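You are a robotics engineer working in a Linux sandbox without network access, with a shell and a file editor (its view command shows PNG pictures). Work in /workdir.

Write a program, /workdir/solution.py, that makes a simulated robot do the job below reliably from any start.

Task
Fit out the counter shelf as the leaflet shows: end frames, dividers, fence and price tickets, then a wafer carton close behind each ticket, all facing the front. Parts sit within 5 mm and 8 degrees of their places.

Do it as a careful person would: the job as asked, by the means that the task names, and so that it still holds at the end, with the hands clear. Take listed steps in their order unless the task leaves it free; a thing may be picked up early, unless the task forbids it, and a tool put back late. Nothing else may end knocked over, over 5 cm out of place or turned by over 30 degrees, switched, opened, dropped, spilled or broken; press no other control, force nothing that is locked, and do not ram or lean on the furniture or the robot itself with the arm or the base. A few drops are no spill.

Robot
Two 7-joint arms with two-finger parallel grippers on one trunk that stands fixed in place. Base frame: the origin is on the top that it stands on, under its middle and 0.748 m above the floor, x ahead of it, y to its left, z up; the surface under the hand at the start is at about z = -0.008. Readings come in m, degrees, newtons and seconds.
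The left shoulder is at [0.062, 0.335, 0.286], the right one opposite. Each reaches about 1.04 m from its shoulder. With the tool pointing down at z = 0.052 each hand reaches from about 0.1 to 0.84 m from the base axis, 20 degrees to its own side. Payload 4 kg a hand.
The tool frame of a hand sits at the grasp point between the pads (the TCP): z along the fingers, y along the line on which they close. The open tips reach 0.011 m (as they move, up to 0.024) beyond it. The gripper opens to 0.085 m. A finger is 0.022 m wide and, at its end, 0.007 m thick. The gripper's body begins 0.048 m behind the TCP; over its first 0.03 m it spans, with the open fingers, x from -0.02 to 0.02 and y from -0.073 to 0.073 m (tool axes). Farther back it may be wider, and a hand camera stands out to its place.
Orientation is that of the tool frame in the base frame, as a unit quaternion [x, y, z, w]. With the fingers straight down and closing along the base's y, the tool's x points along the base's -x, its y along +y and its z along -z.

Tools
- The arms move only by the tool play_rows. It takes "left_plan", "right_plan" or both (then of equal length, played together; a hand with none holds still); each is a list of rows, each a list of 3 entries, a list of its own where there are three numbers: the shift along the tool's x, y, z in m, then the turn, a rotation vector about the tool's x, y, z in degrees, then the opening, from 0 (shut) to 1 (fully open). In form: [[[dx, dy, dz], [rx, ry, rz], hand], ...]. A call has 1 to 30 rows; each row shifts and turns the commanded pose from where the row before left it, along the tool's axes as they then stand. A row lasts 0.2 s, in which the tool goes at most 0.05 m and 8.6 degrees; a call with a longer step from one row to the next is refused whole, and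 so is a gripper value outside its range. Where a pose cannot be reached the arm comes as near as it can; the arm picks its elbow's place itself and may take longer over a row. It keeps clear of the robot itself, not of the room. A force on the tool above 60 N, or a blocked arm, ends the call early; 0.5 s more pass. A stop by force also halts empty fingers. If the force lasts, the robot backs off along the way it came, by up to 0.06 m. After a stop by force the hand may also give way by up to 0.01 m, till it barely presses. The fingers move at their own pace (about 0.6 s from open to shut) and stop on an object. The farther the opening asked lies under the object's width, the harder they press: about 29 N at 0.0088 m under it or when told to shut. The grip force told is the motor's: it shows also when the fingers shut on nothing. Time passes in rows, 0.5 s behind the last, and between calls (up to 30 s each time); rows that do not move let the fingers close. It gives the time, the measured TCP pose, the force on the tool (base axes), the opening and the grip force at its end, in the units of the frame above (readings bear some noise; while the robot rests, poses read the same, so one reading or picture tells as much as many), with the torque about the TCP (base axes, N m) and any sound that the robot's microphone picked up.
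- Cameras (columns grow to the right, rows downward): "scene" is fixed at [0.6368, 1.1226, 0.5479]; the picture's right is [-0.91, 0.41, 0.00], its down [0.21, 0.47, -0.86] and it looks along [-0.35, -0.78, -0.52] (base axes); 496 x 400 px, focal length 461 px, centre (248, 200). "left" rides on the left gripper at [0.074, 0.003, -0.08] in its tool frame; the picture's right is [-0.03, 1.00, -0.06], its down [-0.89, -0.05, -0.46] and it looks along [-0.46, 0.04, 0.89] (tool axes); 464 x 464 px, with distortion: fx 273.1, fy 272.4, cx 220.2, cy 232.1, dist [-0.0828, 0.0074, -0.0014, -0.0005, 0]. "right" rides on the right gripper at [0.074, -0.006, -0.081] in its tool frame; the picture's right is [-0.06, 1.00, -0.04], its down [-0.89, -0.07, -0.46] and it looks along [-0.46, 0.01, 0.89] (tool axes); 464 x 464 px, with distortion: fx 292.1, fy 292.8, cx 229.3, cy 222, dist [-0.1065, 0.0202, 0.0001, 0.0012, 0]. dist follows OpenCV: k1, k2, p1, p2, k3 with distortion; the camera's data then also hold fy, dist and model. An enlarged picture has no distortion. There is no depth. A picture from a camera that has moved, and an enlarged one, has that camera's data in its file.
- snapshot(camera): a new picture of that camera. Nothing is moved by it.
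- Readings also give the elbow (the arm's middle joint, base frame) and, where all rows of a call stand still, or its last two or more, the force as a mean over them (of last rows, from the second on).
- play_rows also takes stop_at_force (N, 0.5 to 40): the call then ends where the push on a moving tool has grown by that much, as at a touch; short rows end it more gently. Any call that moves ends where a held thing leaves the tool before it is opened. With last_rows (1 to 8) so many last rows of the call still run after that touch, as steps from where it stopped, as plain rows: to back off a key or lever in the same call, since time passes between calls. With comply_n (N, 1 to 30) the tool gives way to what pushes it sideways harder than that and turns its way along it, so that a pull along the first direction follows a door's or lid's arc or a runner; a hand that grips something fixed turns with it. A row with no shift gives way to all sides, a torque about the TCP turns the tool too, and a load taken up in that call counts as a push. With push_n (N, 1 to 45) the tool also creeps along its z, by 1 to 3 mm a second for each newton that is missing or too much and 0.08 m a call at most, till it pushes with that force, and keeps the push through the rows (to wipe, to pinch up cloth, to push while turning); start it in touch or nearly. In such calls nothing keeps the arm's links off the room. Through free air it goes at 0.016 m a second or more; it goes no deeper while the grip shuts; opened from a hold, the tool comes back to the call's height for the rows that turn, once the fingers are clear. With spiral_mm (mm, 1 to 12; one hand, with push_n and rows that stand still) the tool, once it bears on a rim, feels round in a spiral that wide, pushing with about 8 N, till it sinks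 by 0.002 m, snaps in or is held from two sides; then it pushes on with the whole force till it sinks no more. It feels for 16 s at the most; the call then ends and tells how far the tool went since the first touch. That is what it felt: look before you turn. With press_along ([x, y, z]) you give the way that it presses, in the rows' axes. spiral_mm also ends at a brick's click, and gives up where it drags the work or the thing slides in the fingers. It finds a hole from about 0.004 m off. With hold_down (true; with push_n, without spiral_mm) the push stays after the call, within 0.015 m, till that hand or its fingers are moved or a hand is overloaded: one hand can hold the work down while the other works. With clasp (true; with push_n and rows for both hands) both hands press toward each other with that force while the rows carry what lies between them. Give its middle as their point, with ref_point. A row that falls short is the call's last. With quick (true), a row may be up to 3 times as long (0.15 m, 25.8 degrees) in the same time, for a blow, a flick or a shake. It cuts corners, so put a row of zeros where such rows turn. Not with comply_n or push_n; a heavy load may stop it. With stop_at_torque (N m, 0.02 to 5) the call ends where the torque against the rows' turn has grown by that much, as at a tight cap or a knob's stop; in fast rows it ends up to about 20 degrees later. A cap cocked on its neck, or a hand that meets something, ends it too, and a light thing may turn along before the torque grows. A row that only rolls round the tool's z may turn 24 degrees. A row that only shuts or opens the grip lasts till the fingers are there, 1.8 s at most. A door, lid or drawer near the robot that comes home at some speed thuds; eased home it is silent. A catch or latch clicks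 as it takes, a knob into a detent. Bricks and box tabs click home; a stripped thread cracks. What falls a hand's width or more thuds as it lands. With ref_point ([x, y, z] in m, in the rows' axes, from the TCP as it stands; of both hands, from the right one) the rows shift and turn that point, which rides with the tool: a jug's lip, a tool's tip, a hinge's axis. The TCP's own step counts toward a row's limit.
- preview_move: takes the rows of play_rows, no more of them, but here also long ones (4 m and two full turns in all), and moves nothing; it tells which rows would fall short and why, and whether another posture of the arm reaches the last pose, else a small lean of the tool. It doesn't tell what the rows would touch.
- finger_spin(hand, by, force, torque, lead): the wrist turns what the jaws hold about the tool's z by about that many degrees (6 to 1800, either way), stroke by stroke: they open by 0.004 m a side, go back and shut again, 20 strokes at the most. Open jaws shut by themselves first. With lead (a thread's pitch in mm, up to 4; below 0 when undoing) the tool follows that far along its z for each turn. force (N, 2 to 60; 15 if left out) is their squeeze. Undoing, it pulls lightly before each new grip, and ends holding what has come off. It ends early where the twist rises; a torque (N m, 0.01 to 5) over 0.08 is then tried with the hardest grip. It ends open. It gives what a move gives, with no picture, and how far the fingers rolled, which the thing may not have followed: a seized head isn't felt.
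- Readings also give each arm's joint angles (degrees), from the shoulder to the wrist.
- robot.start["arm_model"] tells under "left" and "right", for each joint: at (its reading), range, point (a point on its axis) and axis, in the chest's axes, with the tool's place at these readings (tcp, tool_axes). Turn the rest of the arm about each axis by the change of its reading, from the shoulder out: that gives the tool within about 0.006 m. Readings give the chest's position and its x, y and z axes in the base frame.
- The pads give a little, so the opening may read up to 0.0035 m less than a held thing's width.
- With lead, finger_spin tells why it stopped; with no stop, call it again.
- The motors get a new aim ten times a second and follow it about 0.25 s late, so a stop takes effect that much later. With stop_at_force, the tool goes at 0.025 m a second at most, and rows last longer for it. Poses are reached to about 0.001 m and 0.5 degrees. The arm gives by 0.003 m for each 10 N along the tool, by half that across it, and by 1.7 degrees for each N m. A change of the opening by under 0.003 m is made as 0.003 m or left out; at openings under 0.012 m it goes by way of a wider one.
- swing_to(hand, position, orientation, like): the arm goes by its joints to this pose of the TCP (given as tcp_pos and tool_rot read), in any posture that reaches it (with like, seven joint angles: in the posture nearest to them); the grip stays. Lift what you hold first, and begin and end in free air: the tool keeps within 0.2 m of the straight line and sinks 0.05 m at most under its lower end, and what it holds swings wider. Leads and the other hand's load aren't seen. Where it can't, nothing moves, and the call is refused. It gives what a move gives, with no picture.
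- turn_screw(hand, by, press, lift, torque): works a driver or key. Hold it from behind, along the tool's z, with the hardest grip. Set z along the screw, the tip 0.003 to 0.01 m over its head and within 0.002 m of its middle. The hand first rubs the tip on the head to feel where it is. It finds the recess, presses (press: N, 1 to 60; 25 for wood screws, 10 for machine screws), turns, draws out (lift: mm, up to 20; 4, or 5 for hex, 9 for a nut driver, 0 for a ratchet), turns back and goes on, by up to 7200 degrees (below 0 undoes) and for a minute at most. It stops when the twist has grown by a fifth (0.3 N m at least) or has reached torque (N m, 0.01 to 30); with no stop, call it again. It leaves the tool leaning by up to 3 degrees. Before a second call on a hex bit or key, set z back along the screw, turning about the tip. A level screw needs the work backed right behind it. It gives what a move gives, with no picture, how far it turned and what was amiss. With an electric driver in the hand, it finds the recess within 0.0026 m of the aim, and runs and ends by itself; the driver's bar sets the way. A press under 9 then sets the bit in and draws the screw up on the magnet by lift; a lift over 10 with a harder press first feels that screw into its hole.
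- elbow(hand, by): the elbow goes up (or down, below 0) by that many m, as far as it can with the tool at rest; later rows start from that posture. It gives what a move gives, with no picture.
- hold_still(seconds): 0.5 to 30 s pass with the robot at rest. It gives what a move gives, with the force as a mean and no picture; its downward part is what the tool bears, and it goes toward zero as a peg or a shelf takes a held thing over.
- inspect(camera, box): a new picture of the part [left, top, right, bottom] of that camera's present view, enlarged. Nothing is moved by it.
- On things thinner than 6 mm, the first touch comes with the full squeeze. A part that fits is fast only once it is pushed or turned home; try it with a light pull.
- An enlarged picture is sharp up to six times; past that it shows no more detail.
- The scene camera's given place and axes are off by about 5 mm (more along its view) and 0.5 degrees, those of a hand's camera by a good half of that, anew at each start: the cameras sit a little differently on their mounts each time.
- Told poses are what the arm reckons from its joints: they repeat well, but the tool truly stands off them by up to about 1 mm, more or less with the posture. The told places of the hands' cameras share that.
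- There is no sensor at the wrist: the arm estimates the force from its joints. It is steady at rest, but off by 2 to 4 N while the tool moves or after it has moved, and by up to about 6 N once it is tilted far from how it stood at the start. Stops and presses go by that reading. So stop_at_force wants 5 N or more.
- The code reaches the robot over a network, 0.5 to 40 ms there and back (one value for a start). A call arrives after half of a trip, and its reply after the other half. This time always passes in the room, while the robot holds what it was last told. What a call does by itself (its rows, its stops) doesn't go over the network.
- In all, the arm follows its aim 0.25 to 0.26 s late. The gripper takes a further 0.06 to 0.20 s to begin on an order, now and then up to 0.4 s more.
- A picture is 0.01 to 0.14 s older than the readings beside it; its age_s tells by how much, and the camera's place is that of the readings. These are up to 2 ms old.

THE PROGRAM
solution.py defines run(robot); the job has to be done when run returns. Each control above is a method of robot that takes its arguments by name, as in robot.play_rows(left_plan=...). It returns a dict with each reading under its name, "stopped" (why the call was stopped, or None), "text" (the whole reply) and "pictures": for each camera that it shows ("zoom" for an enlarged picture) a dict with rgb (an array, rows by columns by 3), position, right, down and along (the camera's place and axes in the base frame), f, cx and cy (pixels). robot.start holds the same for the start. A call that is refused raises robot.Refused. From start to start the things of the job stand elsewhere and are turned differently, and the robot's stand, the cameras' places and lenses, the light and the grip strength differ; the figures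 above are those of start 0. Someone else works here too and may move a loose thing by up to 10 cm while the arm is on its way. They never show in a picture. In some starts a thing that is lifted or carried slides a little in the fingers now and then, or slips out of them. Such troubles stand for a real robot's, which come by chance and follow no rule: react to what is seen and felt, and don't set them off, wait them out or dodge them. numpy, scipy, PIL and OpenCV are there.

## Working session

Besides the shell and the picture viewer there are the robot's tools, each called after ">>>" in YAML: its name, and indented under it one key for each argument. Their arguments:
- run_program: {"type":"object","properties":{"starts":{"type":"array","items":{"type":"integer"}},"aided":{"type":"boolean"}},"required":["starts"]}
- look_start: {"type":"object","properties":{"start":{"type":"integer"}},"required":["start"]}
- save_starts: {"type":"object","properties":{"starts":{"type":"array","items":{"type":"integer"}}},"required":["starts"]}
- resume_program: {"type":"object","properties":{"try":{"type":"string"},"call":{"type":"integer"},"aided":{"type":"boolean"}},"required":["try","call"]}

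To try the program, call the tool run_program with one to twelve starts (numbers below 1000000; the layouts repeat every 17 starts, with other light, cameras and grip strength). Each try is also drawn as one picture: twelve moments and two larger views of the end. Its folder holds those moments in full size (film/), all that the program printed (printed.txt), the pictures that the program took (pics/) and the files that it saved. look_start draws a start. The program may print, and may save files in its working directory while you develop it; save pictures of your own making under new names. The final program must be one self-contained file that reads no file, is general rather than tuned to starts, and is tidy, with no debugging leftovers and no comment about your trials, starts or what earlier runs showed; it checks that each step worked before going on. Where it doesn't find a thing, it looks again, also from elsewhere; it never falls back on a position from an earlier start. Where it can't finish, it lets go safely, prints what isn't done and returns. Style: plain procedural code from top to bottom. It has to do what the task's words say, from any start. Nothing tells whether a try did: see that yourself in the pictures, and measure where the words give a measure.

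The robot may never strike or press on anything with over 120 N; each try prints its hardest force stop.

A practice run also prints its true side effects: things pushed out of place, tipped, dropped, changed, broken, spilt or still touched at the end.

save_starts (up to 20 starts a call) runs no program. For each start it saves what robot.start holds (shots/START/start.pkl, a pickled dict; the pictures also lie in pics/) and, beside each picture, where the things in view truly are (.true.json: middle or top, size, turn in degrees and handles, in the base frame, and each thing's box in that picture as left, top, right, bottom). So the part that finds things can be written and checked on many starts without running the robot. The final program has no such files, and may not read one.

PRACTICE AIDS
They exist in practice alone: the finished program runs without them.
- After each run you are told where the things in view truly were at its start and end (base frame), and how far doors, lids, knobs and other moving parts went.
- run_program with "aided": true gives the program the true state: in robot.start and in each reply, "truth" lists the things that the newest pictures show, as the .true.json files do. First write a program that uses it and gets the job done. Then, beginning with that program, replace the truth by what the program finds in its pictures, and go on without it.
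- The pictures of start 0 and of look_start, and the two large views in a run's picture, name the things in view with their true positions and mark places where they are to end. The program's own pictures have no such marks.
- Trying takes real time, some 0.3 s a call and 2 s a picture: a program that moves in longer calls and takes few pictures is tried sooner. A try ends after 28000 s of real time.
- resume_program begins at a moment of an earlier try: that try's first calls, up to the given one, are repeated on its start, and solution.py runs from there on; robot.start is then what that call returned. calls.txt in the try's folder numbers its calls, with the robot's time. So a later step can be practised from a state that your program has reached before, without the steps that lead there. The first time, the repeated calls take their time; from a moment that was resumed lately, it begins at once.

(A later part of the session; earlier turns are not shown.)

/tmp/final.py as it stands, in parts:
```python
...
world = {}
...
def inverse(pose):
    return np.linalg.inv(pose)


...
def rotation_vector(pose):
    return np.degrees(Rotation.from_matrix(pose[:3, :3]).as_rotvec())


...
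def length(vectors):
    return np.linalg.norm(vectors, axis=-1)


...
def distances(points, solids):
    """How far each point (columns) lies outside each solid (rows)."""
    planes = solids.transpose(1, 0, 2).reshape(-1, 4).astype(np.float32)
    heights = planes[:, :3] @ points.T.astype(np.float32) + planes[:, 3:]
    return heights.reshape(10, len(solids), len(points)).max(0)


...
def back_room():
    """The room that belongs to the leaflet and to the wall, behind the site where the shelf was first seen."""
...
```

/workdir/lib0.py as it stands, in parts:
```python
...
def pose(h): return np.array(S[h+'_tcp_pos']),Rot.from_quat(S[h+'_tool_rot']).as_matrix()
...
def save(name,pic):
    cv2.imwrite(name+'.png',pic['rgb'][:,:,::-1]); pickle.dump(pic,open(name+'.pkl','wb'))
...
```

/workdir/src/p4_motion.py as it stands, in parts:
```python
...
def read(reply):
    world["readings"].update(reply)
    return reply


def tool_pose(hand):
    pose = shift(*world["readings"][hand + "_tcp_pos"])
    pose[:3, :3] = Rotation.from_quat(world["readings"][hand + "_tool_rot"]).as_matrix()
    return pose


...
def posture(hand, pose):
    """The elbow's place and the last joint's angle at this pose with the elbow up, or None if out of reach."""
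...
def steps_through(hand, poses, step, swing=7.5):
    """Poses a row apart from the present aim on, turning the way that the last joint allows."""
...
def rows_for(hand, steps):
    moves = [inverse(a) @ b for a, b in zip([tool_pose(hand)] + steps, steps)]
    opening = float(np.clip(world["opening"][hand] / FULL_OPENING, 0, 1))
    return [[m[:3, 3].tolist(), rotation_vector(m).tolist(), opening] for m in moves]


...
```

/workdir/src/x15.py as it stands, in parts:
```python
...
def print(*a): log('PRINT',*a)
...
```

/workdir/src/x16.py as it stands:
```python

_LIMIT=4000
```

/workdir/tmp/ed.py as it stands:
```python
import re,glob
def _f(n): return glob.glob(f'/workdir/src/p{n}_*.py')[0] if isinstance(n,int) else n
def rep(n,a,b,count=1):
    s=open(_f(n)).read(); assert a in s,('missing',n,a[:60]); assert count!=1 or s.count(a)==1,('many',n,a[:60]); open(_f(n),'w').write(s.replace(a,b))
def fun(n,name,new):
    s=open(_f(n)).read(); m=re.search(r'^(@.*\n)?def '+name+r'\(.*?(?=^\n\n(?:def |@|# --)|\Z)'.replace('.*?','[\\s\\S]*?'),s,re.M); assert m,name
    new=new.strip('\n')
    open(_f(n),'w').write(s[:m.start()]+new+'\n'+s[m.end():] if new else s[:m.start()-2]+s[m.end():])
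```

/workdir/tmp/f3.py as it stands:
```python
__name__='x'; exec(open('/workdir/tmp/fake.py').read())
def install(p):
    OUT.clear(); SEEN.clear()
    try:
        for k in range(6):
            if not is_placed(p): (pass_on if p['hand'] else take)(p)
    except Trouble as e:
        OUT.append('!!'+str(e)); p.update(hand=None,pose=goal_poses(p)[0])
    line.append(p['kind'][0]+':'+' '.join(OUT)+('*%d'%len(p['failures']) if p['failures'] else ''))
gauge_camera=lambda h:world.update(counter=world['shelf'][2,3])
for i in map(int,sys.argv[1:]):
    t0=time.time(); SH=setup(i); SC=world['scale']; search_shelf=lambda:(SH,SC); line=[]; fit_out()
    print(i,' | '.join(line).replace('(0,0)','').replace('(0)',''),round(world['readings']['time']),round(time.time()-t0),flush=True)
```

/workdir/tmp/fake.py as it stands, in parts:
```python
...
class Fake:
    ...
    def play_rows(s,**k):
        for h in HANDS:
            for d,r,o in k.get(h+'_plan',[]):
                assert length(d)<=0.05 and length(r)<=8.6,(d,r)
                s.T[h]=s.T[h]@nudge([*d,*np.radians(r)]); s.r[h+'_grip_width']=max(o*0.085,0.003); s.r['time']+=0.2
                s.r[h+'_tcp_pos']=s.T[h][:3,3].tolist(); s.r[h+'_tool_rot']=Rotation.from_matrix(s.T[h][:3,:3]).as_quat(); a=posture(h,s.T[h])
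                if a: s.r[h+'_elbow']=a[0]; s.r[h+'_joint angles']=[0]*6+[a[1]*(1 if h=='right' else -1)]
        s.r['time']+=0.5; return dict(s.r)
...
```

```bash
cd /workdir && cat src/p7*.py
```

```text
# ---------------------------------------------------------------- handling the parts

def is_gripped(hand, grasp):
    return (max(grasp["width"] - 0.004, 0.0012) < grip_width(hand) < grasp["width"] + 0.002
            and (grip_force(hand) > 0.7 or steady_grip_force(hand) > 0.7))


def is_held(part):
    """Whether the part is still in the fingers. The gentle grip on a carton may be too faint to tell; then look."""
    return is_gripped(part["hand"], part["grip"]) or (part["kind"] == "carton" and measure_grasp(part, own_view(part)))


def close_gently(hand, width):
    """A carton is crushed from just over a millimetre under its width on, so creep up on that.

    The jaws now and then stop a little short; near that limit each opening is therefore tried twice.
    """
    for millimetres in (0.6, 0.8, 1.0, 1.0, 1.1, 1.1, *np.arange(1.2, 3, 0.2)):
        opening = width - millimetres / 1000
        set_opening(hand, opening + 0.005)
        set_opening(hand, opening)
        if grip_force(hand) > 0.7 and steady_grip_force(hand) > (1.6 if millimetres < 1 else 1.35):
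            return


def let_go(hand, grasp):
    """Open the fingers a little and draw them back."""
    set_opening(hand, min(grasp["opening"], grasp["width"] + 0.01))
    feel_toward(hand, tool_pose(hand) @ shift(z=-grasp["depth"] - 0.02), force=10)


def loosened(part):
    """The tool's pose from which the held part can be lifted, out of its seat or from among other things.

    Legs that lean in their holes would jam and lift the block, so they are set plumb.
    """
    tool, pose = tool_pose(part["hand"]), pose_of(part)
    lean = np.degrees(np.arcsin(np.clip(pose[2, 1], -1, 1)))
    if abs(lean) < 12:
        return about(pose @ shift(z=0.008), turn("x", -lean if part["kind"] in BARS and stands_upright(pose) else 0)) @ tool
    points, solids = carry(tool, load_points(part["hand"])), scenery()

    def room(*ends):
        return [min(gap(points + step, solids), 0.005) for step in beads(*ends, 0.005)]

    def merit(aside):
        return min(room(aside + 0.01 * UP, aside + 0.12 * UP)) + np.mean(room(aside / 3, aside)) - 0.05 * length(aside[:2])

    asides = [carry(turn("z", angle), step) for angle in range(0, 360, 45) for step in ((0.012, 0, 0.008), (0.035, 0, 0.02))]
    return shift(*max([0.012 * UP] + (asides if merit(0.012 * UP) < 0.008 else []), key=merit)) @ tool


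def drag(part):
    """Set the finger tips on a part that has fallen awkwardly, and draw it to another spot."""
    for _, hand, press, goal in ranked_drags(part)[:6]:
        tool = part["pose"] @ press["tool"]
        get_ready(hand)
        set_opening(hand, 0)
        way = way_to(hand, stand_off(tool, press), [tool, goal @ press["tool"]])
        if way:
            follow(hand, way)
            if not feel_toward(hand, shift(z=0.006) @ tool, force=5):
                feel_toward(hand, shift(z=-0.008) @ tool, force=5)
            feel_toward(hand, shift(z=-0.0015) @ tool_pose(hand), force=12)
            feel_toward(hand, goal @ inverse(part["pose"]) @ tool_pose(hand), force=12)
            part["pose"] = goal
            let_go(hand, press)
            return


def approach(part):
    """Bring a hand to just short of the part. Returns the hand and its grasp.

    A fallen part is tried once even if it leaves the fingers too little room, and twice otherwise. Then it is
    drawn to another spot, once the cartons that wait beside it are out of the way.
    """
    onward, loose = routes(part)[2], not part["hand"] and not at_home(part)
    fallen = loose and not stands_upright(part["pose"])
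    for least_room in (0.002, -0.001)[:2 - fallen * part["tries"]]:
        for _, hand, grasp in ranked_grasps(part, onward, least_room):
            tool = pose_of(part) @ grasp["tool"]
            if not part["hand"]:
                get_ready(hand)
            set_opening(hand, grasp["opening"])
            way = way_to(hand, stand_off(tool, grasp), [tool])
            part["failures"].append((hand, tool))
            if way:
                part["tries"] += fallen
                follow(hand, way)
                rest()
                return hand, grasp
    part["tries"] = 0
    neighbours = [other for other in world["parts"] if other["waiting"] and not part["waiting"] and not is_placed(other)]
    for carton in neighbours:
        install(carton)
        carton["waiting"] = is_placed(carton)
    if loose and not neighbours and np.isfinite(onward).any():
        drag(part)
    raise Trouble("no hand could get at it")


def take(part):
    """Pick the part up, or take it out of the other hand."""
    hand, grasp = approach(part)
    giver, tool = part["hand"], pose_of(part) @ grasp["tool"]
    pose, handle = pose_of(part), pose_of(part) @ grasp["handle"]
    lean = 0.7 if grasp["depth"] and part["kind"] != "carton" else 0
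    leeway = (0.003, 0.004, 0.0007, lean, lean / 2, 0.15 / size_of(part["kind"])[0])
    seen_at, match, seen = polish(part, pose, [look(hand, frame_points(part, pose))], leeway, handle, rounds=4)
    if match > 0.55 and length((inverse(handle) @ seen_at @ grasp["handle"])[:2, 3] / (0.008, 0.005)) < 1:
        tool = seen_at @ grasp["tool"]
    elif seen > 0.2 and not giver and not part.pop("looked again", False):
        part["failures"].pop()
        part["looked again"] = True
        raise Trouble("it is not where it was")

    tip_travel = tip_reach(grasp["width"]) - tip_reach(grasp["opening"])
    beyond = 0 if grasp["depth"] else PINCH_DEPTH + tip_travel
    shortfall = feel_toward(hand, tool @ shift(z=beyond))
    if shortfall < beyond + 0.002:
        if shortfall > 0:
            move(hand, tool_pose(hand) @ shift(z=(0 if grasp["depth"] else 0.0008) - tip_travel))
        if part["kind"] == "carton":
            close_gently(hand, grasp["width"])
        else:
            set_opening(hand, max(grasp["width"] - 0.009, 0))
    if not is_gripped(hand, grasp):
        let_go(hand, grasp)
        raise Trouble("the fingers did not get hold of it")

    given_by = part["grip"]
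    x, _, z = (inverse(tool) @ tool_pose(hand))[:3, 3]
    part.update(hand=hand, grip=grasp, grasp=grasp["tool"] @ shift(x, 0, z))
    if giver:
        let_go(giver, given_by)
    else:
        gripped_at = tool_pose(hand)
        feel_toward(hand, loosened(part))
        if feel_toward(hand, shift(z=0.028) @ tool_pose(hand), force=15) > 0.002 or not is_gripped(hand, grasp):
            feel_toward(hand, gripped_at)
            part["hand"] = None
            let_go(hand, grasp)
            raise Trouble("it does not come along")
    part["failures"].pop()
    part["tries"] = 0


def watch(part, points, earlier=()):
    """The earlier pictures of the held part and, if the free hand gets a view, one more from another side."""
    closing = tool_pose(part["hand"])[:3, 1]
    directions = np.array([from_above(azimuth, slant) for azimuth in range(0, 360, 15) for slant in (5, 25, 45, 58)])
    suitable = np.abs(directions @ closing) > 0.6
    for view in earlier:
        suitable &= directions @ unit(camera_pose(view)[:3, 3] - points.mean(0)) < 0.85
    try:
        return [*earlier, look_at(OTHER[part["hand"]], points, directions[suitable], 0.27, part=part)]
    except Trouble:
        return [*earlier]


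def own_view(part):
    """A picture from the holding hand, if that shows enough of the part to measure it by."""
    return [look(part["hand"])] if part["kind"] == "carton" else []


def measure_grasp(part, views, leeway=(0.006, 0.0004, 0.01, 0.4, 4, 0.3), swings=(0,)):
    """See how the part sits in the fingers now, where it may have swung by about so much. Returns whether the pictures tell."""
    tool = tool_pose(part["hand"])
    pads = tool @ shift(z=0.012)
    fits = [polish(part, about(pads, turn("y", swing)) @ pose_of(part), views, leeway, pads) for swing in swings]
    pose, match, seen = max(fits, key=lambda fit: (fit[1] + 0.08 * (fit is fits[len(fits) // 2])) * (fit[2] > 0.15))
    if match > 0.6 and seen > 0.15:
        part["grasp"] = inverse(pose) @ tool
    return match > 0.6 and seen > 0.15


def revise_grip(part, views):
    """Take note if the held part has swung round, or its prints show it the other way round. Returns whether so."""
    part["grasp"] = inverse(read_prints(part, pose_of(part), views, half_turns())) @ tool_pose(part["hand"])
    turned = angle_between(part["grasp"], part["grip"]["tool"]) > 12
    if turned:
        part["grip"] = dict(part["grip"], tool=part["grasp"])
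    return turned


def way_down(part, pose):
    """Poses of the part from just above all that is near down to this one, keeping off a leaning end frame."""
    points, solids = part_body(part["kind"])[1], scenery(without=part)

    def room(x, z):
        return gap(carry(pose @ shift(x, 0, z), points), solids)

    top = 0.016 + next((z for z in np.arange(0.02, 0.15, 0.004) if room(0, z) > 0.011), 0.15)
    aside = max((0, -0.003, 0.003), key=lambda x: min(room(x, 0.08), 0.006))
    steps = [(aside, top), (aside, 0.085), (0, 0.07)] if aside else [(0, top)]
    return [pose @ shift(x, 0, z) for x, z in steps] + [pose]


def lowest_hold(part, pose):
    """How far above this pose the part has to be let go, if the fingers would meet something farther down."""
    points = carry(pose @ part["grasp"], hand_body(part["grip"]["opening"])[1])
    solids = scenery(without=part)
    return next((z for z in np.arange(0, 0.012, 0.001) if gap(points + z * UP, solids) > 0.003), 0)


def present(part, pose):
    """Carry the held part to above this pose, and let the free hand see how it sits in the fingers."""
    hand, watcher = part["hand"], OTHER[part["hand"]]
    park(watcher)
    travel(hand, way_down(part, pose)[0] @ part["grasp"], [pose @ part["grasp"]])
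    set_opening(watcher, FULL_OPENING)
    points = frame_points(part, pose_of(part), pose)
    views = watch(part, points)
    if views and not measure_grasp(part, views + own_view(part)):
        views = watch(part, points, views)
        if not measure_grasp(part, views, (0.01, 0.002, 0.012, 4, 12, 1), range(-90, 91, 30)):
            raise Trouble("it cannot be made out in the fingers")
    if revise_grip(part, views):
        raise Trouble("it sits another way round in the fingers")


def lower(part, poses, slack):
    """Feel along these poses with the held part. Returns whether its foot gets within slack of the last one's height."""
    hand, foot = part["hand"], corners(size_of(part["kind"]))[:4] if part["kind"] == "carton" else np.zeros((1, 3))
    for pose in poses:
        if feel_toward(hand, pose @ part["grasp"]):
            break
    views = [look(OTHER[hand], frame_points(part, pose_of(part))), *own_view(part)]
    if not measure_grasp(part, views, (0.002, 0.0002, 0.008, 0.2, 3, 0.2)):
        measure_grasp(part, views, (0.004, 0.0002, 0.008, 0.2, 12, 0.2))
    if angle_between(poses[-1], pose_of(part)) > 7:
        feel_toward(hand, shift(z=0.03) @ tool_pose(hand), force=15)
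        raise Trouble("it has swung round in the fingers")
    return carry(pose_of(part), foot)[:, 2].max() < poses[-1][2, 3] + slack


def probes(part, pose):
    """Level shifts at which to try the seat. A carton goes away from the corner that a rim has pushed up."""
    if part["kind"] == "carton":
        aside = 0.0
        for _ in range(4):
            yield shift(aside)
            aside -= np.copysign(0.002, (inverse(pose) @ pose_of(part))[2, 0])
    else:
        square, diagonal = (90, 270, 0, 180), (45, 225, 135, 315)
        for radius, angles in ((0, (0, 0)), (0.0015, square), (0.0025, diagonal), (0.0033, square)):
            yield from (shift(*carry(turn("z", angle), (radius, 0, 0))) for angle in angles)


def seat(part, pose):
    """Lower the held part to this pose; where it meets a rim, probe round about until it goes in.

    A carton would slide in its gentle grip unfelt, so it is also looked at just under the rims.
    """
    hand, height, way = part["hand"], lowest_hold(part, pose), way_down(part, pose)
    above = (way[0] - pose)[2, 3]
    for probe in probes(part, pose):
        steps = [each for each in way[:-1] if (each - pose)[2, 3] < above + 0.001] or [shift(z=above) @ pose]
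        stages = [(steps + [shift(z=height) @ pose], max(0.003, 0.008 - height))]
        if part["kind"] == "carton":
            stages = [(steps + [scaled(z=0.015) @ pose], 0.002), ([shift(z=height) @ pose], 0.005)]
        if all(lower(part, [each @ probe for each in poses], slack) for poses, slack in stages):
            return
        feel_toward(hand, shift(z=0.008) @ tool_pose(hand), force=15)
        above = (pose_of(part) - pose)[2, 3]
    follow_shelf([], OTHER[hand])
    raise Trouble("it does not go in")


def set_down(part, pose):
    """Bring the held part to this pose on the shelf, let go of it and see that it stands there."""
    hand, place = part["hand"], inverse(world["shelf"]) @ pose
    part["failures"].append((hand, pose @ part["grip"]["tool"]))
    present(part, pose)
    if follow_shelf([look(each) for each in HANDS], OTHER[hand]) > 0.006:
        raise Trouble("the shelf has been moved")
    pose = world["shelf"] @ place
    if not in_reach(hand, [pose @ part["grasp"]]):
        park(OTHER[hand])
    seat(part, pose)
    if follow_shelf([look(each) for each in HANDS], OTHER[hand]) > 0.006:
        raise Trouble("the shelf has been moved")
    part["failures"].pop()
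    part.update(hand=None, pose=pose, doubtful=True)
    let_go(hand, part["grip"])
    seen_at, match, seen = fit_standing(part, pose, [look(each, frame_points(part, pose)) for each in HANDS])
    if match > 0.6 and seen > 0.15 and lies_near(part, seen_at, pose):
        part.update(pose=seen_at, doubtful=is_unread(part))


def hand_over(part, pose):
    """Hold the part out at this pose for the other hand to take."""
    giver, taker = part["hand"], OTHER[part["hand"]]
    part["failures"].append((giver, pose @ part["grip"]["tool"]))
    park(taker)
    travel(giver, pose @ part["grip"]["tool"])
    set_opening(taker, FULL_OPENING)
    points, away = frame_points(part, pose_of(part)), tool_pose(giver)[:3, 2]
    azimuth = np.degrees(np.arctan2(away[1], away[0]))
    views = [look_at(taker, points, from_above(azimuth + side, slant), 0.22, part=part)
             for side, slant in ((0, 10), (-60, 45), (60, 45))]
    if not measure_grasp(part, views, (0.008, 0.002, 0.008, 12, 12, 3), range(-90, 91, 30)):
        raise Trouble("it cannot be made out in the fingers")
    revise_grip(part, views)
    take(part)


def pass_on(part):
    """Bring the held part one step nearer to its place."""
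    row, grip = HANDS.index(part["hand"]), part["grip"]
    poses, rest_of_way, onward = routes(part)
    costs = rest_of_way + [awkwardness(part, pose, [grip])[row, 0] for pose in poses]
    meeting = exchange(part, part["hand"], grip, onward) if costs.min() > HAND_OVER else None
    if meeting is not None:
        hand_over(part, meeting)
    elif np.isfinite(costs.min()):
        set_down(part, poses[costs.argmin()])
    else:
        lay_aside(part)


def lay_aside(part):
    """Bring the held part back to where it was picked up, lower it until it touches, and let go."""
    hand = part["hand"]
    x, y, _ = middle_of(part["kind"], part["pose"])[:3, 3]
    goals = [shift(z=0.04) @ part["pose"] @ part["grasp"]]
    goals += [hand_pose(x, y, world["counter"] + 0.25, heading) for heading in range(45, 360, 90)]
    with contextlib.suppress(Trouble):
        ways = (way_to(hand, goal) for goal in goals if goal[2, 2] < -0.55 and posture(hand, goal))
        way = next(filter(None, ways), None)
        if way:
            follow(hand, way)
        lowest = carry(tool_pose(hand), load_points(hand))[:, 2].min()
        feel_toward(hand, plumb(hand, tool_pose(hand)[2, 3] - lowest), force=5)
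    part.update(pose=pose_of(part), hand=None, doubtful=True)
    let_go(hand, part["grip"])


# ---------------------------------------------------------------- the job

def lies_near(part, pose, wanted):
    """Whether the part is where it is wanted. A seat keeps its part nearer than the pictures can tell."""
    miss = inverse(middle_of(part["kind"], wanted)) @ middle_of(part["kind"], pose)
    slack = 0.8 if part["kind"] == "carton" and not part["waiting"] else 1.2
    return length(miss[:3, 3]) < slack * 0.005 and length(rotation_vector(miss)) < slack * 8


def is_placed(part):
    return (not (part["lost"] or part["hand"] or part["doubtful"])
            and any(lies_near(part, part["pose"], goal) for goal in goal_poses(part)))


def install(part):
    """Work on one part until it is seen in its place, whatever happens to it on the way."""
    troubles = 0
    for _ in range(30):
        if part["hand"] and not is_held(part):
            print(f"The {name_of(part)} slipped out of the fingers.")
            part.update(pose=pose_of(part), hand=None, lost=True)
        if is_placed(part) or troubles > (2 if part["lost"] else 6):
            break
        step = search_for if part["lost"] else pass_on if part["hand"] else examine if part["doubtful"] else take
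        try:
            step(part)
        except (Trouble, world["robot"].Refused) as trouble:
            print(f"The {name_of(part)}: {trouble}.")
            troubles += not part["hand"] or is_gripped(part["hand"], part["grip"])
            part["doubtful"] = True
    if part["hand"]:
        attempt(lay_aside, part)


def attempt(step, *arguments, times=1):
    """Try a step until it works, so many times at most."""
    for _ in range(times):
        try:
            step(*arguments)
            return
        except (Trouble, world["robot"].Refused) as trouble:
            print(f"Held up: {trouble}.")


def carton_rows():
    """The direction along the insert that leads away from its tickets, and its cartons in that order."""
    cartons = [part for part in world["parts"] if part["kind"] == "carton" and part["home"] is not None]
    if len(cartons) < 2:
        raise Trouble("the delivery insert cannot be made out")
    home = cartons[0]["home"]
    along = home[:3, 1] * np.sign(home[:3, 1] @ world["shelf"][:3, 1])
    return along, sorted(cartons, key=lambda part: part["home"][:3, 3] @ along)


def slide_insert(drawn_out):
    """Pinch the web between the two emptied carton slots and slide the insert till it is drawn out this far."""
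    along, cartons = carton_rows()
    a, b = (part["home"][:3, 3] for part in cartons[-2:])
    across = (b - a) * np.sign(np.cross(b - a, along)[2])
    web = shift(*(a + b)[:2] / 2, world["counter"]) @ turn("z", np.degrees(np.arctan2(across[1], across[0])))
    web = web @ scaled(y=-CARTON_ROWS_APART, z=SUPPLY_TOP)
    grasp = {"width": world["scale"] * WEB_WIDTH, "opening": 0.046, "depth": 0.009}
    tool = web @ hand_pose(0, 0, -grasp["depth"], -90, 9) @ shift(z=-tip_reach(grasp["width"]))
    slide = shift(*(drawn_out - world["insert drawn out"]) * web[:3, 1])

    get_ready("right")
    rise("right")
    set_opening("right", grasp["opening"])
    travel("right", shift(z=0.03) @ tool, [tool, slide @ tool])
    for probe in (0, 0.004, -0.004, 0.008, -0.008):
        aim = shift(*probe * web[:3, 1]) @ tool
        move("right", shift(z=0.02) @ aim, step=0.01)
        if feel_toward("right", aim) < 0.004:
            set_opening("right", grasp["width"] - 0.003)
            break
    gripped_at = tool_pose("right")
    if is_gripped("right", grasp):
        feel_toward("right", slide @ gripped_at, force=15)
    change = tool_pose("right") @ inverse(gripped_at)
    world["insert drawn out"] += (tool_pose("right") - gripped_at)[:3, 3] @ web[:3, 1]
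    for part in world["parts"]:
        if part["supply"] == "insert" and part["home"] is not None:
            part.update(pose=change @ part["pose"] if at_home(part) else part["pose"], home=change @ part["home"])
    let_go("right", grasp)
    if abs(drawn_out - world["insert drawn out"]) > 0.015:
        survey("insert")
        raise Trouble("the delivery insert did not slide")


def uncover_tickets():
    """Make room for the hands at the tickets, which stand between a row of cartons and the left arm's column.

    That row waits at the back of the shelf for its turn, and the insert is drawn away from the column.
    """
    for carton in filter(at_home, carton_rows()[1][:-2]):
        carton["waiting"] = True
        install(carton)
    if any(map(at_home, carton_rows()[1][:-2])):
        raise Trouble("the cartons are still in the way")
    slide_insert(0.09)
    survey("insert")


def review():
    """Look the whole shelf over, and doubt every part that is not seen in its place."""
    park("right")
    area = carry(world["shelf"] @ scaled(y=0.025), corners(world["scale"] * np.array([0.32, 0.17, 0.15]), 0.04))
    sides = ((-120, 35), (180, 30), (0, 0), (30, 25))
    views = look_from("left", area, [from_above(yaw_of(world["shelf"]) + azimuth, slant) for azimuth, slant in sides], 0.33)
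    follow_shelf(views, "left")
    for part in filter(is_placed, world["parts"]):
        part["pose"], match, seen = fit_standing(part, part["pose"], views)
        part["doubtful"] = (match < 0.45 and seen > 0.1) or not is_placed(part)


def carry_out(kind):
    """Do one step of the leaflet. Returns whether all its parts are in place."""
    parts = [part for part in world["parts"] if part["kind"] == kind]
    if kind == "ticket" and any(map(at_home, parts)):
        attempt(uncover_tickets, times=3)
    for part in parts:
        part["waiting"] = False
        install(part)
    if world["insert drawn out"] > 0.015:
        attempt(slide_insert, 0, times=3)
    return all(map(is_placed, parts))


def fit_out():
    """Go through the steps. One that fails holds up the later ones, except in the last round."""
    attempt(measure_shelf, times=4)
    if not world["parts"]:
        return
    for supply in ("insert", "block"):
        attempt(survey, supply, times=2)
    for last_round in (False, False, True):
        for kind in STEPS:
            if not carry_out(kind) and not last_round:
                break
        attempt(review)
        if all(map(is_placed, world["parts"])):
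            return


def run(robot):
    begin(robot)
    fit_out()
    for hand in reversed(HANDS):
        attempt(park, hand)
    undone = [name_of(part) for part in world["parts"] or list_parts() if not is_placed(part)]
    print("Not done: " + ", ".join(undone) + "." if undone else "The shelf is fitted out.")
```

```bash
cd /workdir && grep -n -i "block\|ELBOW\|PRINT" runs/037_start3036/log.txt | cut -c1-220; grep -n "blocked" runs/037_start3036/moves.txt | cut -c1-100; n=$(grep -n "blocked" runs/037_start3036/moves.txt | head -1 | cut -d: -f1); sed -n "$((n-12)),$((n+3))p" runs/037_start3036/moves.txt | cut -c1-420; for r in runs/03[67]_*; do echo -n "$(basename $r):$(grep -c ELBOW $r/log.txt) "; done
```

```text
3:[ 82.0 v19] survey block
97:[628.4 v120]    ELBOW right [0.3702, -0.287, 0.567] [0.2769, -0.3008, 0.645] [1.3 0.4 0.1] None
98:[629.9 v120]    stop right park short [   8.8 -124.1   70.1] F [0.4, 0.2, -4.0] stopped in row 14 (right hand): the arm was blocked (upper arm on some
99:[629.9 v120] PRINT The red ticket: the right hand did not arrive (stopped in row 14 (right hand): the arm was blocked (upper arm on something outside); the commanded pose is now the measured one).
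101:[633.7 v120]    ELBOW right [0.2169, -0.404, 0.669] [0.1029, -0.3431, 0.7039] [ 0.1 -0.1 -0.1] None
197:[1147.9 v206] PRINT The shelf is fitted out.
188:[629.9 v120] r [[0.275, 0.321, 0.132, 48.02, -9.691, -0.802], [0.3, -0.1, 0.37, 45.0, -0.0, -0.0
[587.3 v112] r [[0.151, 0.184, 0.05, 37.754, -10.065, 1.777], [0.151, 0.184, 0.05, 37.754, -10.065, 1.777]] miss [-0.1 -0.1 -0.9] q [77.6, 42.4, -9.2, 98.8, 23.1, 33.5, -65.0] model (-56, 35) w 0.0029 19.7 F [1.5, 0.4, 0.1] None []
[588.0 v112] r [[0.151, 0.184, 0.051, 37.812, -9.877, 1.228]] miss [-0.  0. -0.] q [77.6, 42.4, -9.2, 98.8, 23.1, 33.5, -65.0] model (-56, 35) w 0.0029 20.1 F [1.7, 0.5, 0.1] None []
[590.1 v112] r [[0.151, 0.184, 0.079, 37.812, -9.877, 1.228]] miss [ 0.6 -0.7  0.5] q [76.7, 39.7, -10.5, 97.7, 21.8, 37.2, -63.5] model (-54, 38) w 0.0029 20.3 F [1.0, -0.2, -1.2] None []
[595.6] SWING left [-59.0, 0.7, 0.5, 99.7, 0.0, 79.6, 9.8] [-59.0, 0.7, 0.5, 99.7, 0.0, 79.6, 9.8] None
[598.2 v112] r [[0.151, 0.184, 0.138, 37.704, -9.879, 1.237], [0.279, 0.326, 0.138, 48.304, -10.0, -0.0], [0.279, 0.326, 0.107, 48.304, -10.0, -0.0]] miss [-0.9  0.9  0.2] q [67.0, 56.6, -15.5, 55.2, 19.6, 61.0, -35.0] model (-27, 44) w 0.0029 20.0 F [-1.1, 0.7, -4.7] None []
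[603.7 v112] l [[0.22, 0.6, 0.353, 49.694, -0.0, -0.0], [0.432, 0.221, 0.353, 30.0, 15.0, 15.0], [0.432, 0.221, 0.213, 30.0, 15.0, 15.0]] miss [1.7 0.4 0.2] q [-5.2, 36.6, -34.9, 84.4, 14.9, 86.2, -64.1] model (48, 96) w 0.0852 0.2 F [-1.6, -2.0, 2.7] None []
[608.8 v115] r [[0.279, 0.326, 0.107, 48.213, -9.728, -0.578]] miss [ 0.5 -0.3  1.1] q [52.8, 73.5, -75.3, 51.8, 76.3, 84.1, -54.3] model (-27, 188) w 0.0029 19.5 F [-0.7, 0.6, -2.3] None []
[611.9 v115] r [[0.279, 0.326, 0.055, 48.213, -9.728, -0.578]] miss [ 0.7  0.1 -0.1] q [52.2, 76.7, -72.2, 54.6, 77.2, 79.0, -56.3] model (-28, 193) w 0.0029 20.0 F [1.4, -0.5, -1.1] None []
[613.4 v118] r [[0.279, 0.326, 0.056, 48.384, -9.581, -0.786], [0.279, 0.326, 0.056, 48.384, -9.581, -0.786]] miss [-0.  -0.1 -0.1] q [52.2, 76.6, -72.1, 54.7, 77.2, 78.9, -56.8] model (-29, 193) w 0.0127 0.1 F [0.3, -1.0, -1.2] None []
[615.9 v118] r [[0.275, 0.322, 0.092, 48.02, -9.691, -0.802]] miss [-0.7  0.4 -0.8] q [52.0, 73.7, -74.0, 54.9, 76.0, 82.0, -56.7] model (-28, 194) w 0.0127 0.1 F [1.8, 0.3, -0.6] None []
[623.1 v120] l [[0.434, 0.222, 0.312, 30.483, 14.977, 15.13], [0.22, 0.6, 0.34, 50.0, -0.0, -0.0], [0.22, 0.6, 0.34, 50.0, -0.0, -0.0]] miss [ 1.7 -0.4  1.3] q [-62.4, 1.1, -2.8, 99.6, 0.0, 79.5, 9.8] model (-10, 5) w 0.0852 0.0 F [-2.2, -0.4, 0.0] None []
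[625.1] SWING left [-62.4, 1.1, -2.8, 99.6, 0.0, 79.5, 9.8] [-62.4, 0.8, -2.8, 99.7, 0.0, 79.6, 9.8] None
[629.9 v120] r [[0.275, 0.321, 0.132, 48.02, -9.691, -0.802], [0.3, -0.1, 0.37, 45.0, -0.0, -0.0], [0.3, -0.1, 0.37, 45.0, -0.0, -0.0]] miss [ 81.5 -94.   70.1] q [10.2, 32.1, -76.6, 90.3, 34.1, 80.2, -42.9] model (-11, 179) w 0.0127 0.0 F [0.4, 0.2, -4.0] stopped in row 14 (right hand): the arm was blocked (upper arm on something outside); the  []
[631.7] SWING left [-62.4, 0.8, -2.8, 99.7, 0.0, 79.6, 9.8] [-62.4, 0.8, -2.8, 99.7, 0.0, 79.6, 9.8] None
[635.9 v120] r [[0.291, 0.024, 0.3, 46.406, -3.655, -0.196], [0.3, -0.1, 0.37, 45.0, -0.0, -0.0], [0.3, -0.1, 0.37, 45.0, -0.0, -0.0]] miss [-0.   0.   0.2] q [-6.1, 6.7, -55.4, 90.9, 5.4, 85.4, -4.3] model (2, 39) w 0.0127 0.0 F [-0.6, 0.3, -2.8] None []
[638.9] SWING right [-6.1, 6.7, -55.4, 90.9, 5.4, 85.4, -4.3] [32.5, 3.1, -12.1, 91.9, 1.0, 85.2, 0.2] None
036_start3024:0 036_start3025:0 036_start3026:0 036_start3027:0 036_start3028:0 036_start3029:0 036_start3030:0 036_start3031:0 036_start3032:0 036_start3033:0 036_start3034:0 036_start3035:0 037_start3036:2 037_start3037:0 037_start3038:0 037_start3039:0 037_start3040:0 037_start3041:0 037_start3042:0 037_start3043:0 037_start3044:0 037_start3045:1 037_start3046:1 037_start3047:0 
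```

```bash
cd /workdir && for s in 3045 3046; do grep -n "ELBOW" runs/037_start$s/log.txt | cut -c1-220; t=$(grep "ELBOW" runs/037_start$s/log.txt | head -1 | sed 's/^\[ *\([0-9]*\).*/\1/'); awk -v a=$((t-22)) -v b=$((t+6)) '{t=substr($0,2)+0; if (t>=a && t<=b) print}' runs/037_start$s/moves.txt | grep " r \[" | sed 's/miss.*q /q /; s/ w .*//' | cut -c1-330; done; grep -l "upper arm" runs/0[23]*/log.txt
```

```text
76:[524.1 v99]    ELBOW right [0.2762, -0.3199, 0.6471] [0.2132, -0.263, 0.672] [-0.3  0.1 -0.4] None
[503.4 v96] r [[0.214, 0.078, 0.028, 137.399, 8.731, 0.29]] q [56.6, 46.3, -27.4, 103.4, 38.9, 45.8, 29.7] model (53, 100)
[504.7 v96] r [[0.215, 0.078, 0.028, 137.29, 8.622, 0.323], [0.215, 0.078, 0.028, 137.29, 8.622, 0.323]] q [56.7, 46.4, -27.3, 103.4, 39.0, 45.6, 29.7] model (53, 100)
[506.9 v96] r [[0.212, 0.081, 0.056, 137.29, 8.622, 0.323]] q [55.8, 43.5, -29.4, 102.2, 36.5, 49.6, 31.6] model (54, 102)
[510.2 v96] r [[0.212, 0.081, 0.195, 137.29, 8.622, 0.323]] q [51.3, 31.5, -36.3, 93.3, 26.7, 68.4, 41.4] model (58, 95)
[511.6 v96] r [[0.211, 0.081, 0.195, 137.405, 8.583, 0.225], [0.211, 0.081, 0.195, 137.405, 8.583, 0.225]] q [51.3, 31.4, -36.3, 93.4, 26.7, 68.5, 41.5] model (58, 95)
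[514.0 v96] r [[0.211, 0.08, 0.195, 137.405, 8.583, 0.225], [0.269, 0.048, 0.346, 150.0, -0.0, -0.0], [0.269, 0.048, 0.346, 150.0, -0.0, -0.0]] q [31.1, 21.7, -44.8, 78.9, 15.2, 85.2, 75.1] model (89, 83)
[517.2 v97] r [[0.269, 0.048, 0.346, 150.093, -0.059, -0.221], [0.146, 0.05, 0.332, 150.0, -0.0, 15.0], [0.146, 0.05, 0.332, 150.0, -0.0, 15.0]] q [47.2, 27.7, -45.0, 75.8, 11.8, 97.0, 59.1] model (76, 97)
[520.4 v98] r [[0.146, 0.049, 0.331, 149.958, 0.061, 14.852], [0.166, -0.038, 0.304, 150.0, -15.0, -0.0], [0.166, -0.038, 0.304, 150.0, -15.0, -0.0]] q [4.8, 4.7, -53.5, 106.1, -11.5, 72.2, 95.4] model (99, 28)
[526.1 v99] r [[0.166, -0.038, 0.305, 150.122, -14.658, 0.344], [0.351, 0.027, 0.305, 180.0, -15.0, -15.0], [0.351, 0.027, 0.305, 180.0, -15.0, -15.0]] q [25.5, 23.7, -16.8, 82.1, -14.9, 77.4, 144.4] model (150, 38)
[530.0 v100] r [[0.351, 0.027, 0.304, 179.947, -15.189, -15.175], [0.344, 0.151, 0.286, 150.0, -30.0, -0.0], [0.344, 0.151, 0.286, 150.0, -30.0, -0.0]] q [38.7, 40.8, -11.2, 59.2, -22.1, 87.7, 104.8] model (109, 31)
96:[610.1 v120]    ELBOW right [0.3252, -0.403, 0.6049] [0.1909, -0.3929, 0.681] [-0.3  0.  -0.2] None
[590.9 v115] r [[0.247, 0.352, 0.113, 57.912, -8.786, -0.2]] q [57.2, 75.3, -78.8, 45.5, 77.9, 86.3, -43.8] model (-19, 176)
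[594.2 v115] r [[0.247, 0.352, 0.061, 57.912, -8.786, -0.2]] q [56.4, 78.3, -75.9, 48.8, 78.5, 81.3, -46.0] model (-19, 183)
[596.0 v118] r [[0.247, 0.352, 0.063, 57.959, -8.881, -0.066], [0.247, 0.352, 0.063, 57.959, -8.881, -0.066]] q [56.4, 78.3, -75.9, 48.8, 78.4, 81.2, -46.0] model (-19, 184)
[598.5 v118] r [[0.244, 0.347, 0.1, 57.959, -8.881, -0.066]] q [56.4, 75.2, -76.2, 48.7, 76.2, 83.5, -45.7] model (-19, 182)
[611.9 v120] r [[0.243, 0.348, 0.137, 57.959, -8.881, -0.066], [0.3, -0.1, 0.37, 45.0, -0.0, -0.0], [0.3, -0.1, 0.37, 45.0, -0.0, -0.0]] q [-21.1, 21.0, -89.3, 90.1, 20.9, 89.8, -23.1] model (1, 142)
runs/025_start107/log.txt
runs/028_start213/log.txt
runs/030_start2010/log.txt
runs/030_start2013/log.txt
runs/037_start3036/log.txt
```

```bash
cd /workdir && cp -r src /tmp/src_bak11 && python3 - <<'EOF'
exec(open('tmp/ed.py').read())
fun(4,'play','''
def is_sagging(hand):
    """Whether the elbow on the wall's side hangs far from where it is when it is up."""
    arm = posture(hand, tool_pose(hand))
    return hand == "right" and arm is not None and length(arm[0] - world["readings"]["right_elbow"]) > 0.11


def play(hand, poses, step=0.035, **options):
    """Lead the hand through the poses. Returns None, or why it did not get there.

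    The elbow may swing toward the wall, and quickly so if it sags or the tool is slanted; it is lifted between the calls.
    """
    steps = steps_through(hand, poses, step)
    wary = not options and (is_sagging(hand) or any(pose[2, 2] > -0.79 for pose in steps))
    count = 2 if wary else 30
    for first in range(0, len(steps), count):
        batch = steps[first:first + count]
        reply = read(world["robot"].play_rows(**{hand + "_plan": rows_for(hand, batch)}, **options))
        miss = inverse(batch[-1]) @ tool_pose(hand)
        if not options and distances(np.array([reply[hand + "_elbow"]]), back_room()).min() < 0.1:
            read(world["robot"].elbow(hand=hand, by=0.08))
        if reply["stopped"]:
            return reply["stopped"]
        if "out of reach" in reply["text"] and (length(miss[:3, 3]) > 0.003 or length(rotation_vector(miss)) > 1.5):
            return "out of reach"
    return None
''')
EOF
grep -n "def is_sagging" -B3 -A32 src/p4*.py | head -50; ls pics tmp | head -120; ls runs | head -20
```

```text
97-        return False
98-
99-
100:def is_sagging(hand):
101-    """Whether the elbow on the wall's side hangs far from where it is when it is up."""
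102-    arm = posture(hand, tool_pose(hand))
103-    return hand == "right" and arm is not None and length(arm[0] - world["readings"]["right_elbow"]) > 0.11
104-
105-
106-def play(hand, poses, step=0.035, **options):
107-    """Lead the hand through the poses. Returns None, or why it did not get there.
108-
109-    The elbow may swing toward the wall, and quickly so if it sags or the tool is slanted; it is lifted between the calls.
110-    """
111-    steps = steps_through(hand, poses, step)
112-    wary = not options and (is_sagging(hand) or any(pose[2, 2] > -0.79 for pose in steps))
113-    count = 2 if wary else 30
114-    for first in range(0, len(steps), count):
115-        batch = steps[first:first + count]
116-        reply = read(world["robot"].play_rows(**{hand + "_plan": rows_for(hand, batch)}, **options))
117-        miss = inverse(batch[-1]) @ tool_pose(hand)
118-        if not options and distances(np.array([reply[hand + "_elbow"]]), back_room()).min() < 0.1:
119-            read(world["robot"].elbow(hand=hand, by=0.08))
120-        if reply["stopped"]:
121-            return reply["stopped"]
122-        if "out of reach" in reply["text"] and (length(miss[:3, 3]) > 0.003 or length(rotation_vector(miss)) > 1.5):
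123-            return "out of reach"
124-    return None
125-
126-
127-def move(hand, *poses, step=0.035):
128-    why = play(hand, poses, step)
129-    if why:
130-        raise Trouble(f"the {hand} hand did not arrive ({why})")
131-
132-
pics:

tmp:
a.png
an10.py
an11.py
an6.py
an7.py
an8.py
an9.py
b.png
ba.pk
ba.py
c.png
c1.py
chk.py
chk2.py
chk3.py
chk4.py
chk5.py
chk6.py
cl.pk
col.py
e.py
e1.py
e10.py
e2.py
e20.py
e21.py
e22.py
e23.py
e3.py
e4.py
e5.py
e6.py
e7.py
e8.py
e9.py
ed.py
ep.sh
f2.py
f3.py
f4.py
f5.py
f6.py
f7.py
fake.py
fz.py
g1.py
k1.py
k2.py
k3.py
lay.py
lg.sh
m1.py
m2.py
m3.py
map.py
mk6.py
mv.sh
o1.txt
o118.txt
o12.txt
o2.txt
o27.txt
o4.txt
o45.txt
o7.txt
parts_014_start118.pk
parts_014_start12.pk
parts_014_start27.pk
parts_014_start4.pk
parts_014_start45.pk
parts_014_start7.pk
pk.py
pl.py
q1.py
q10.py
q2.py
q3.py
q4.py
q5.py
q6.py
q7.py
q8.py
q9.py
scenes0.png
scenes1.png
sm.sh
t1.py
t2.py
t3.py
t4.py
t5.py
t6.py
t7.py
tab.py
tab0.pk
tab1.pk
tab10.pk
tab11.pk
tab12.pk
tab13.pk
tab14.pk
tab15.pk
tab16.pk
tab2.pk
tab3.pk
tab4.pk
tab5.pk
tab6.pk
tab7.pk
tab8.pk
tab9.pk
tr.py
v1.py
v2.py
v3.py
w1.py
w2.py
002_start0
003_start0
004_start0
005_start0
006_start0
007_start0
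007_start7
008_start1
008_start10
008_start11
008_start12
008_start16
008_start4
008_start5
008_start8
009_start0
009_start8
010_start1
010_start10
010_start11
```

```bash
cd /workdir && python3 - <<'EOF'
exec(open('tmp/ed.py').read())
rep(4,'''            read(world["robot"].elbow(hand=hand, by=0.08))
''','''            with contextlib.suppress(world["robot"].Refused):
                read(world["robot"].elbow(hand=hand, by=0.08))
''')
EOF
ls runs/002_start0 runs/002_start0/pics runs/003_start0/pics | head -70
```

```text
runs/002_start0:
pics

runs/002_start0/pics:
000_left.json
000_left.png
000_right.json
000_right.png
000_scene.json
000_scene.png

runs/003_start0/pics:
000_left.json
000_left.png
000_right.json
000_right.png
000_scene.json
000_scene.png
003_left.json
003_left.png
004_zoom.json
004_zoom.png
005_zoom.json
005_zoom.png
006_zoom.json
006_zoom.png
007_zoom.json
007_zoom.png
008_zoom.json
008_zoom.png
011_left.json
011_left.png
012_zoom.json
012_zoom.png
013_zoom.json
013_zoom.png
014_zoom.json
014_zoom.png
017_left.json
017_left.png
018_zoom.json
018_zoom.png
019_zoom.json
019_zoom.png
020_zoom.json
020_zoom.png
```

View /workdir/start0/pics/000_scene.png

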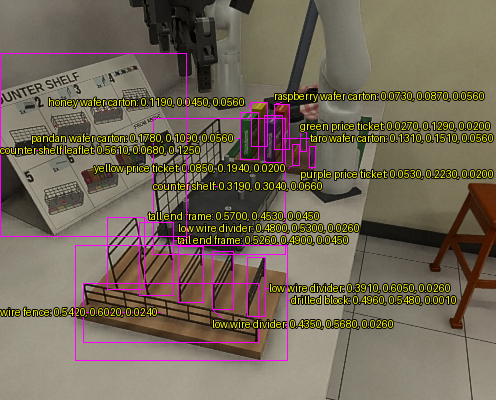

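```bash
cd /workdir && python3 -c "
from PIL import Image
ims=[Image.open('runs/003_start0/pics/%s.png'%n).convert('RGB') for n in ('003_left','004_zoom')]
print([i.size for i in ims])
ims=[i.resize((int(i.width*640/i.height),640)) for i in ims]
o=Image.new('RGB',(sum(i.width for i in ims),640)); x=0
for i in ims: o.paste(i,(x,0)); x+=i.width
o.save('tmp/leaf.png')"
```

```text
[(464, 464), (464, 464)]
```

View /workdir/tmp/leaf.png

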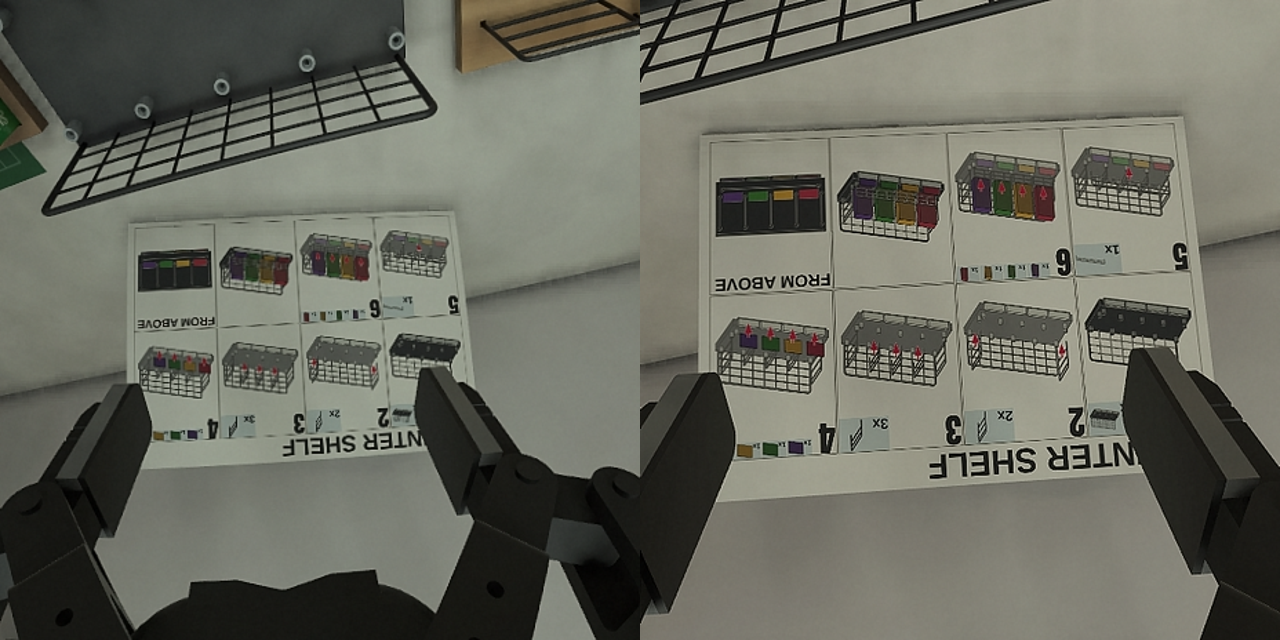

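```bash
cd /workdir && python3 -c "
from PIL import Image
import glob
fs=sorted(glob.glob('runs/03[67]_start*/pics/000_right.png'))[:20]
o=Image.new('RGB',(5*310,4*310))
for k,f in enumerate(fs): o.paste(Image.open(f).convert('RGB').resize((310,310),Image.LANCZOS),(k%5*310,k//5*310))
o.save('tmp/leaf.png'); print(len(fs))"
```

```text
20
```

View /workdir/tmp/leaf.png

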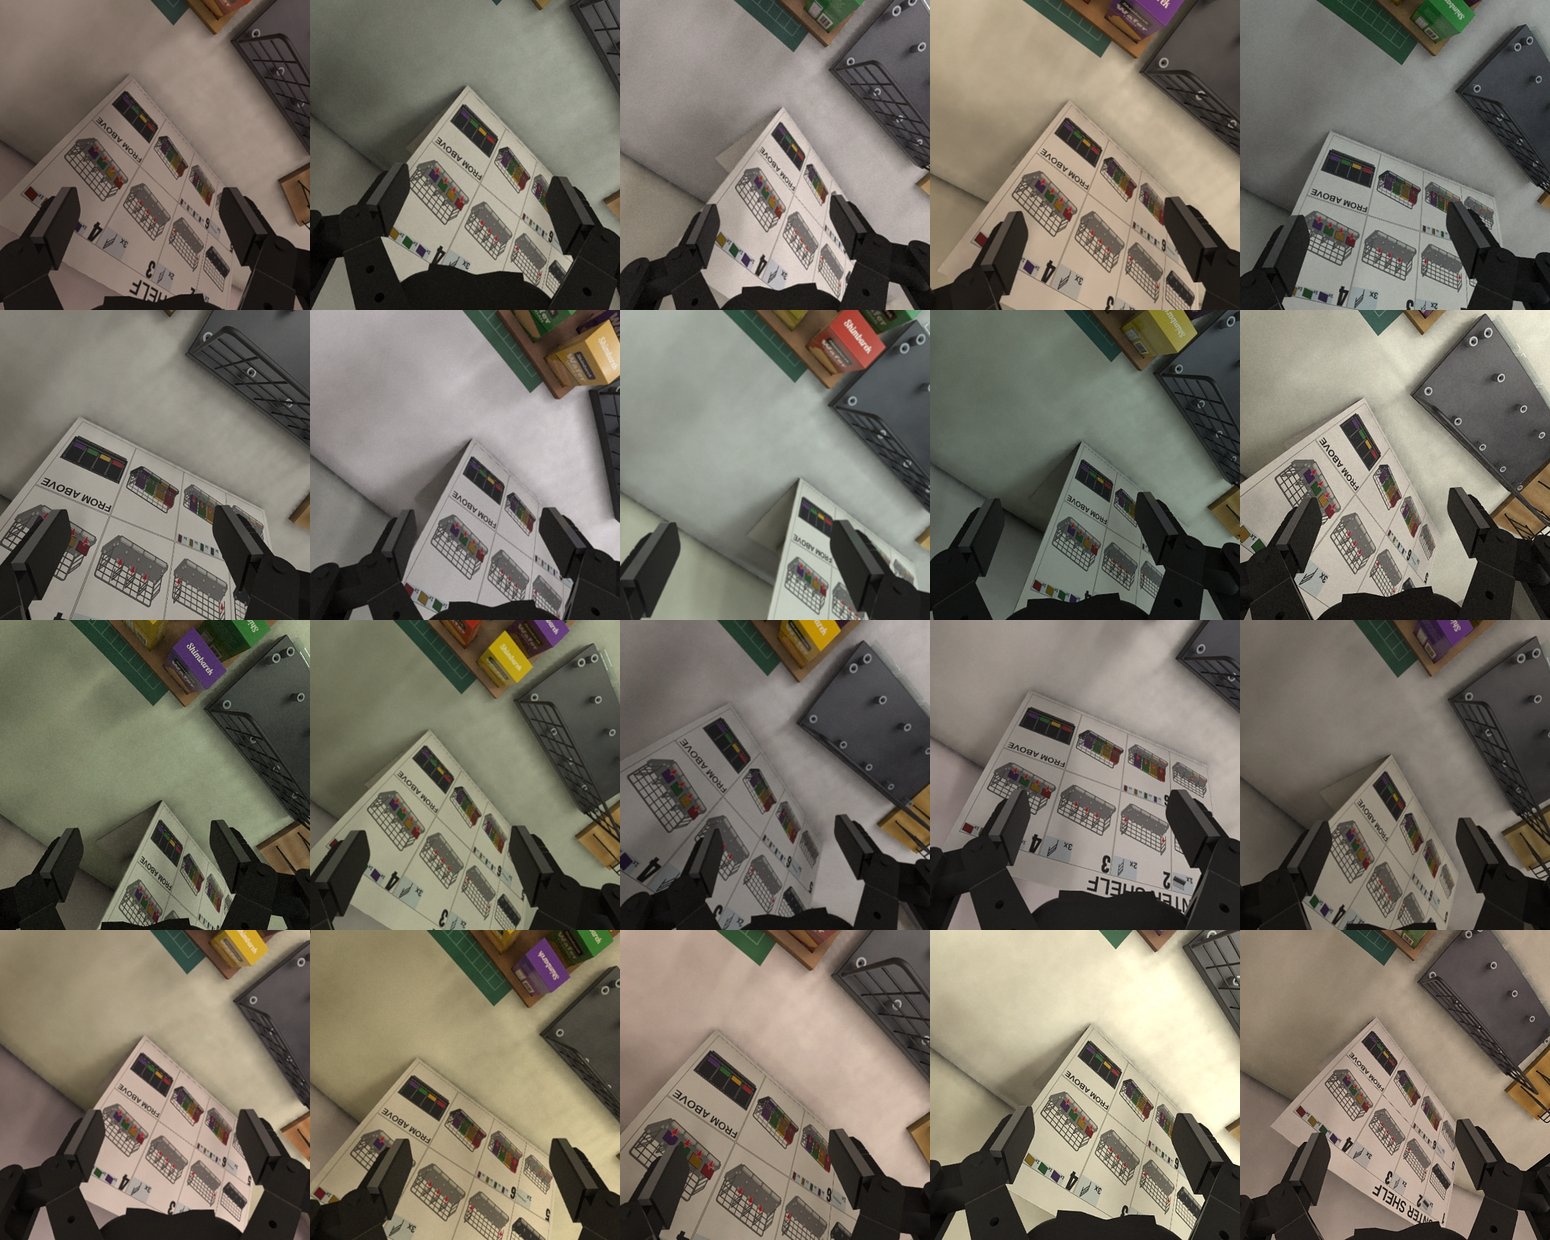

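```bash
cd /workdir && cat src/p[0-9]_*.py src/dev.py src/x16.py > solution.py && timeout 500 python3 tmp/f3.py 10 2>&1 | tail -8
```

```text
10 e:L>-156 | e:L>156 | d:L>-78 | d:L>0 | d:L>78 | c:WR>117 | c:WR(-10)>39 | t:R>117 | t:R(-10)>39 | t:L(10)>-117 | t:R(-20)>-39 | f:L>0 | c:L>-117 | c:L>-39 | c:L>39 | c:L>117 712 107
```

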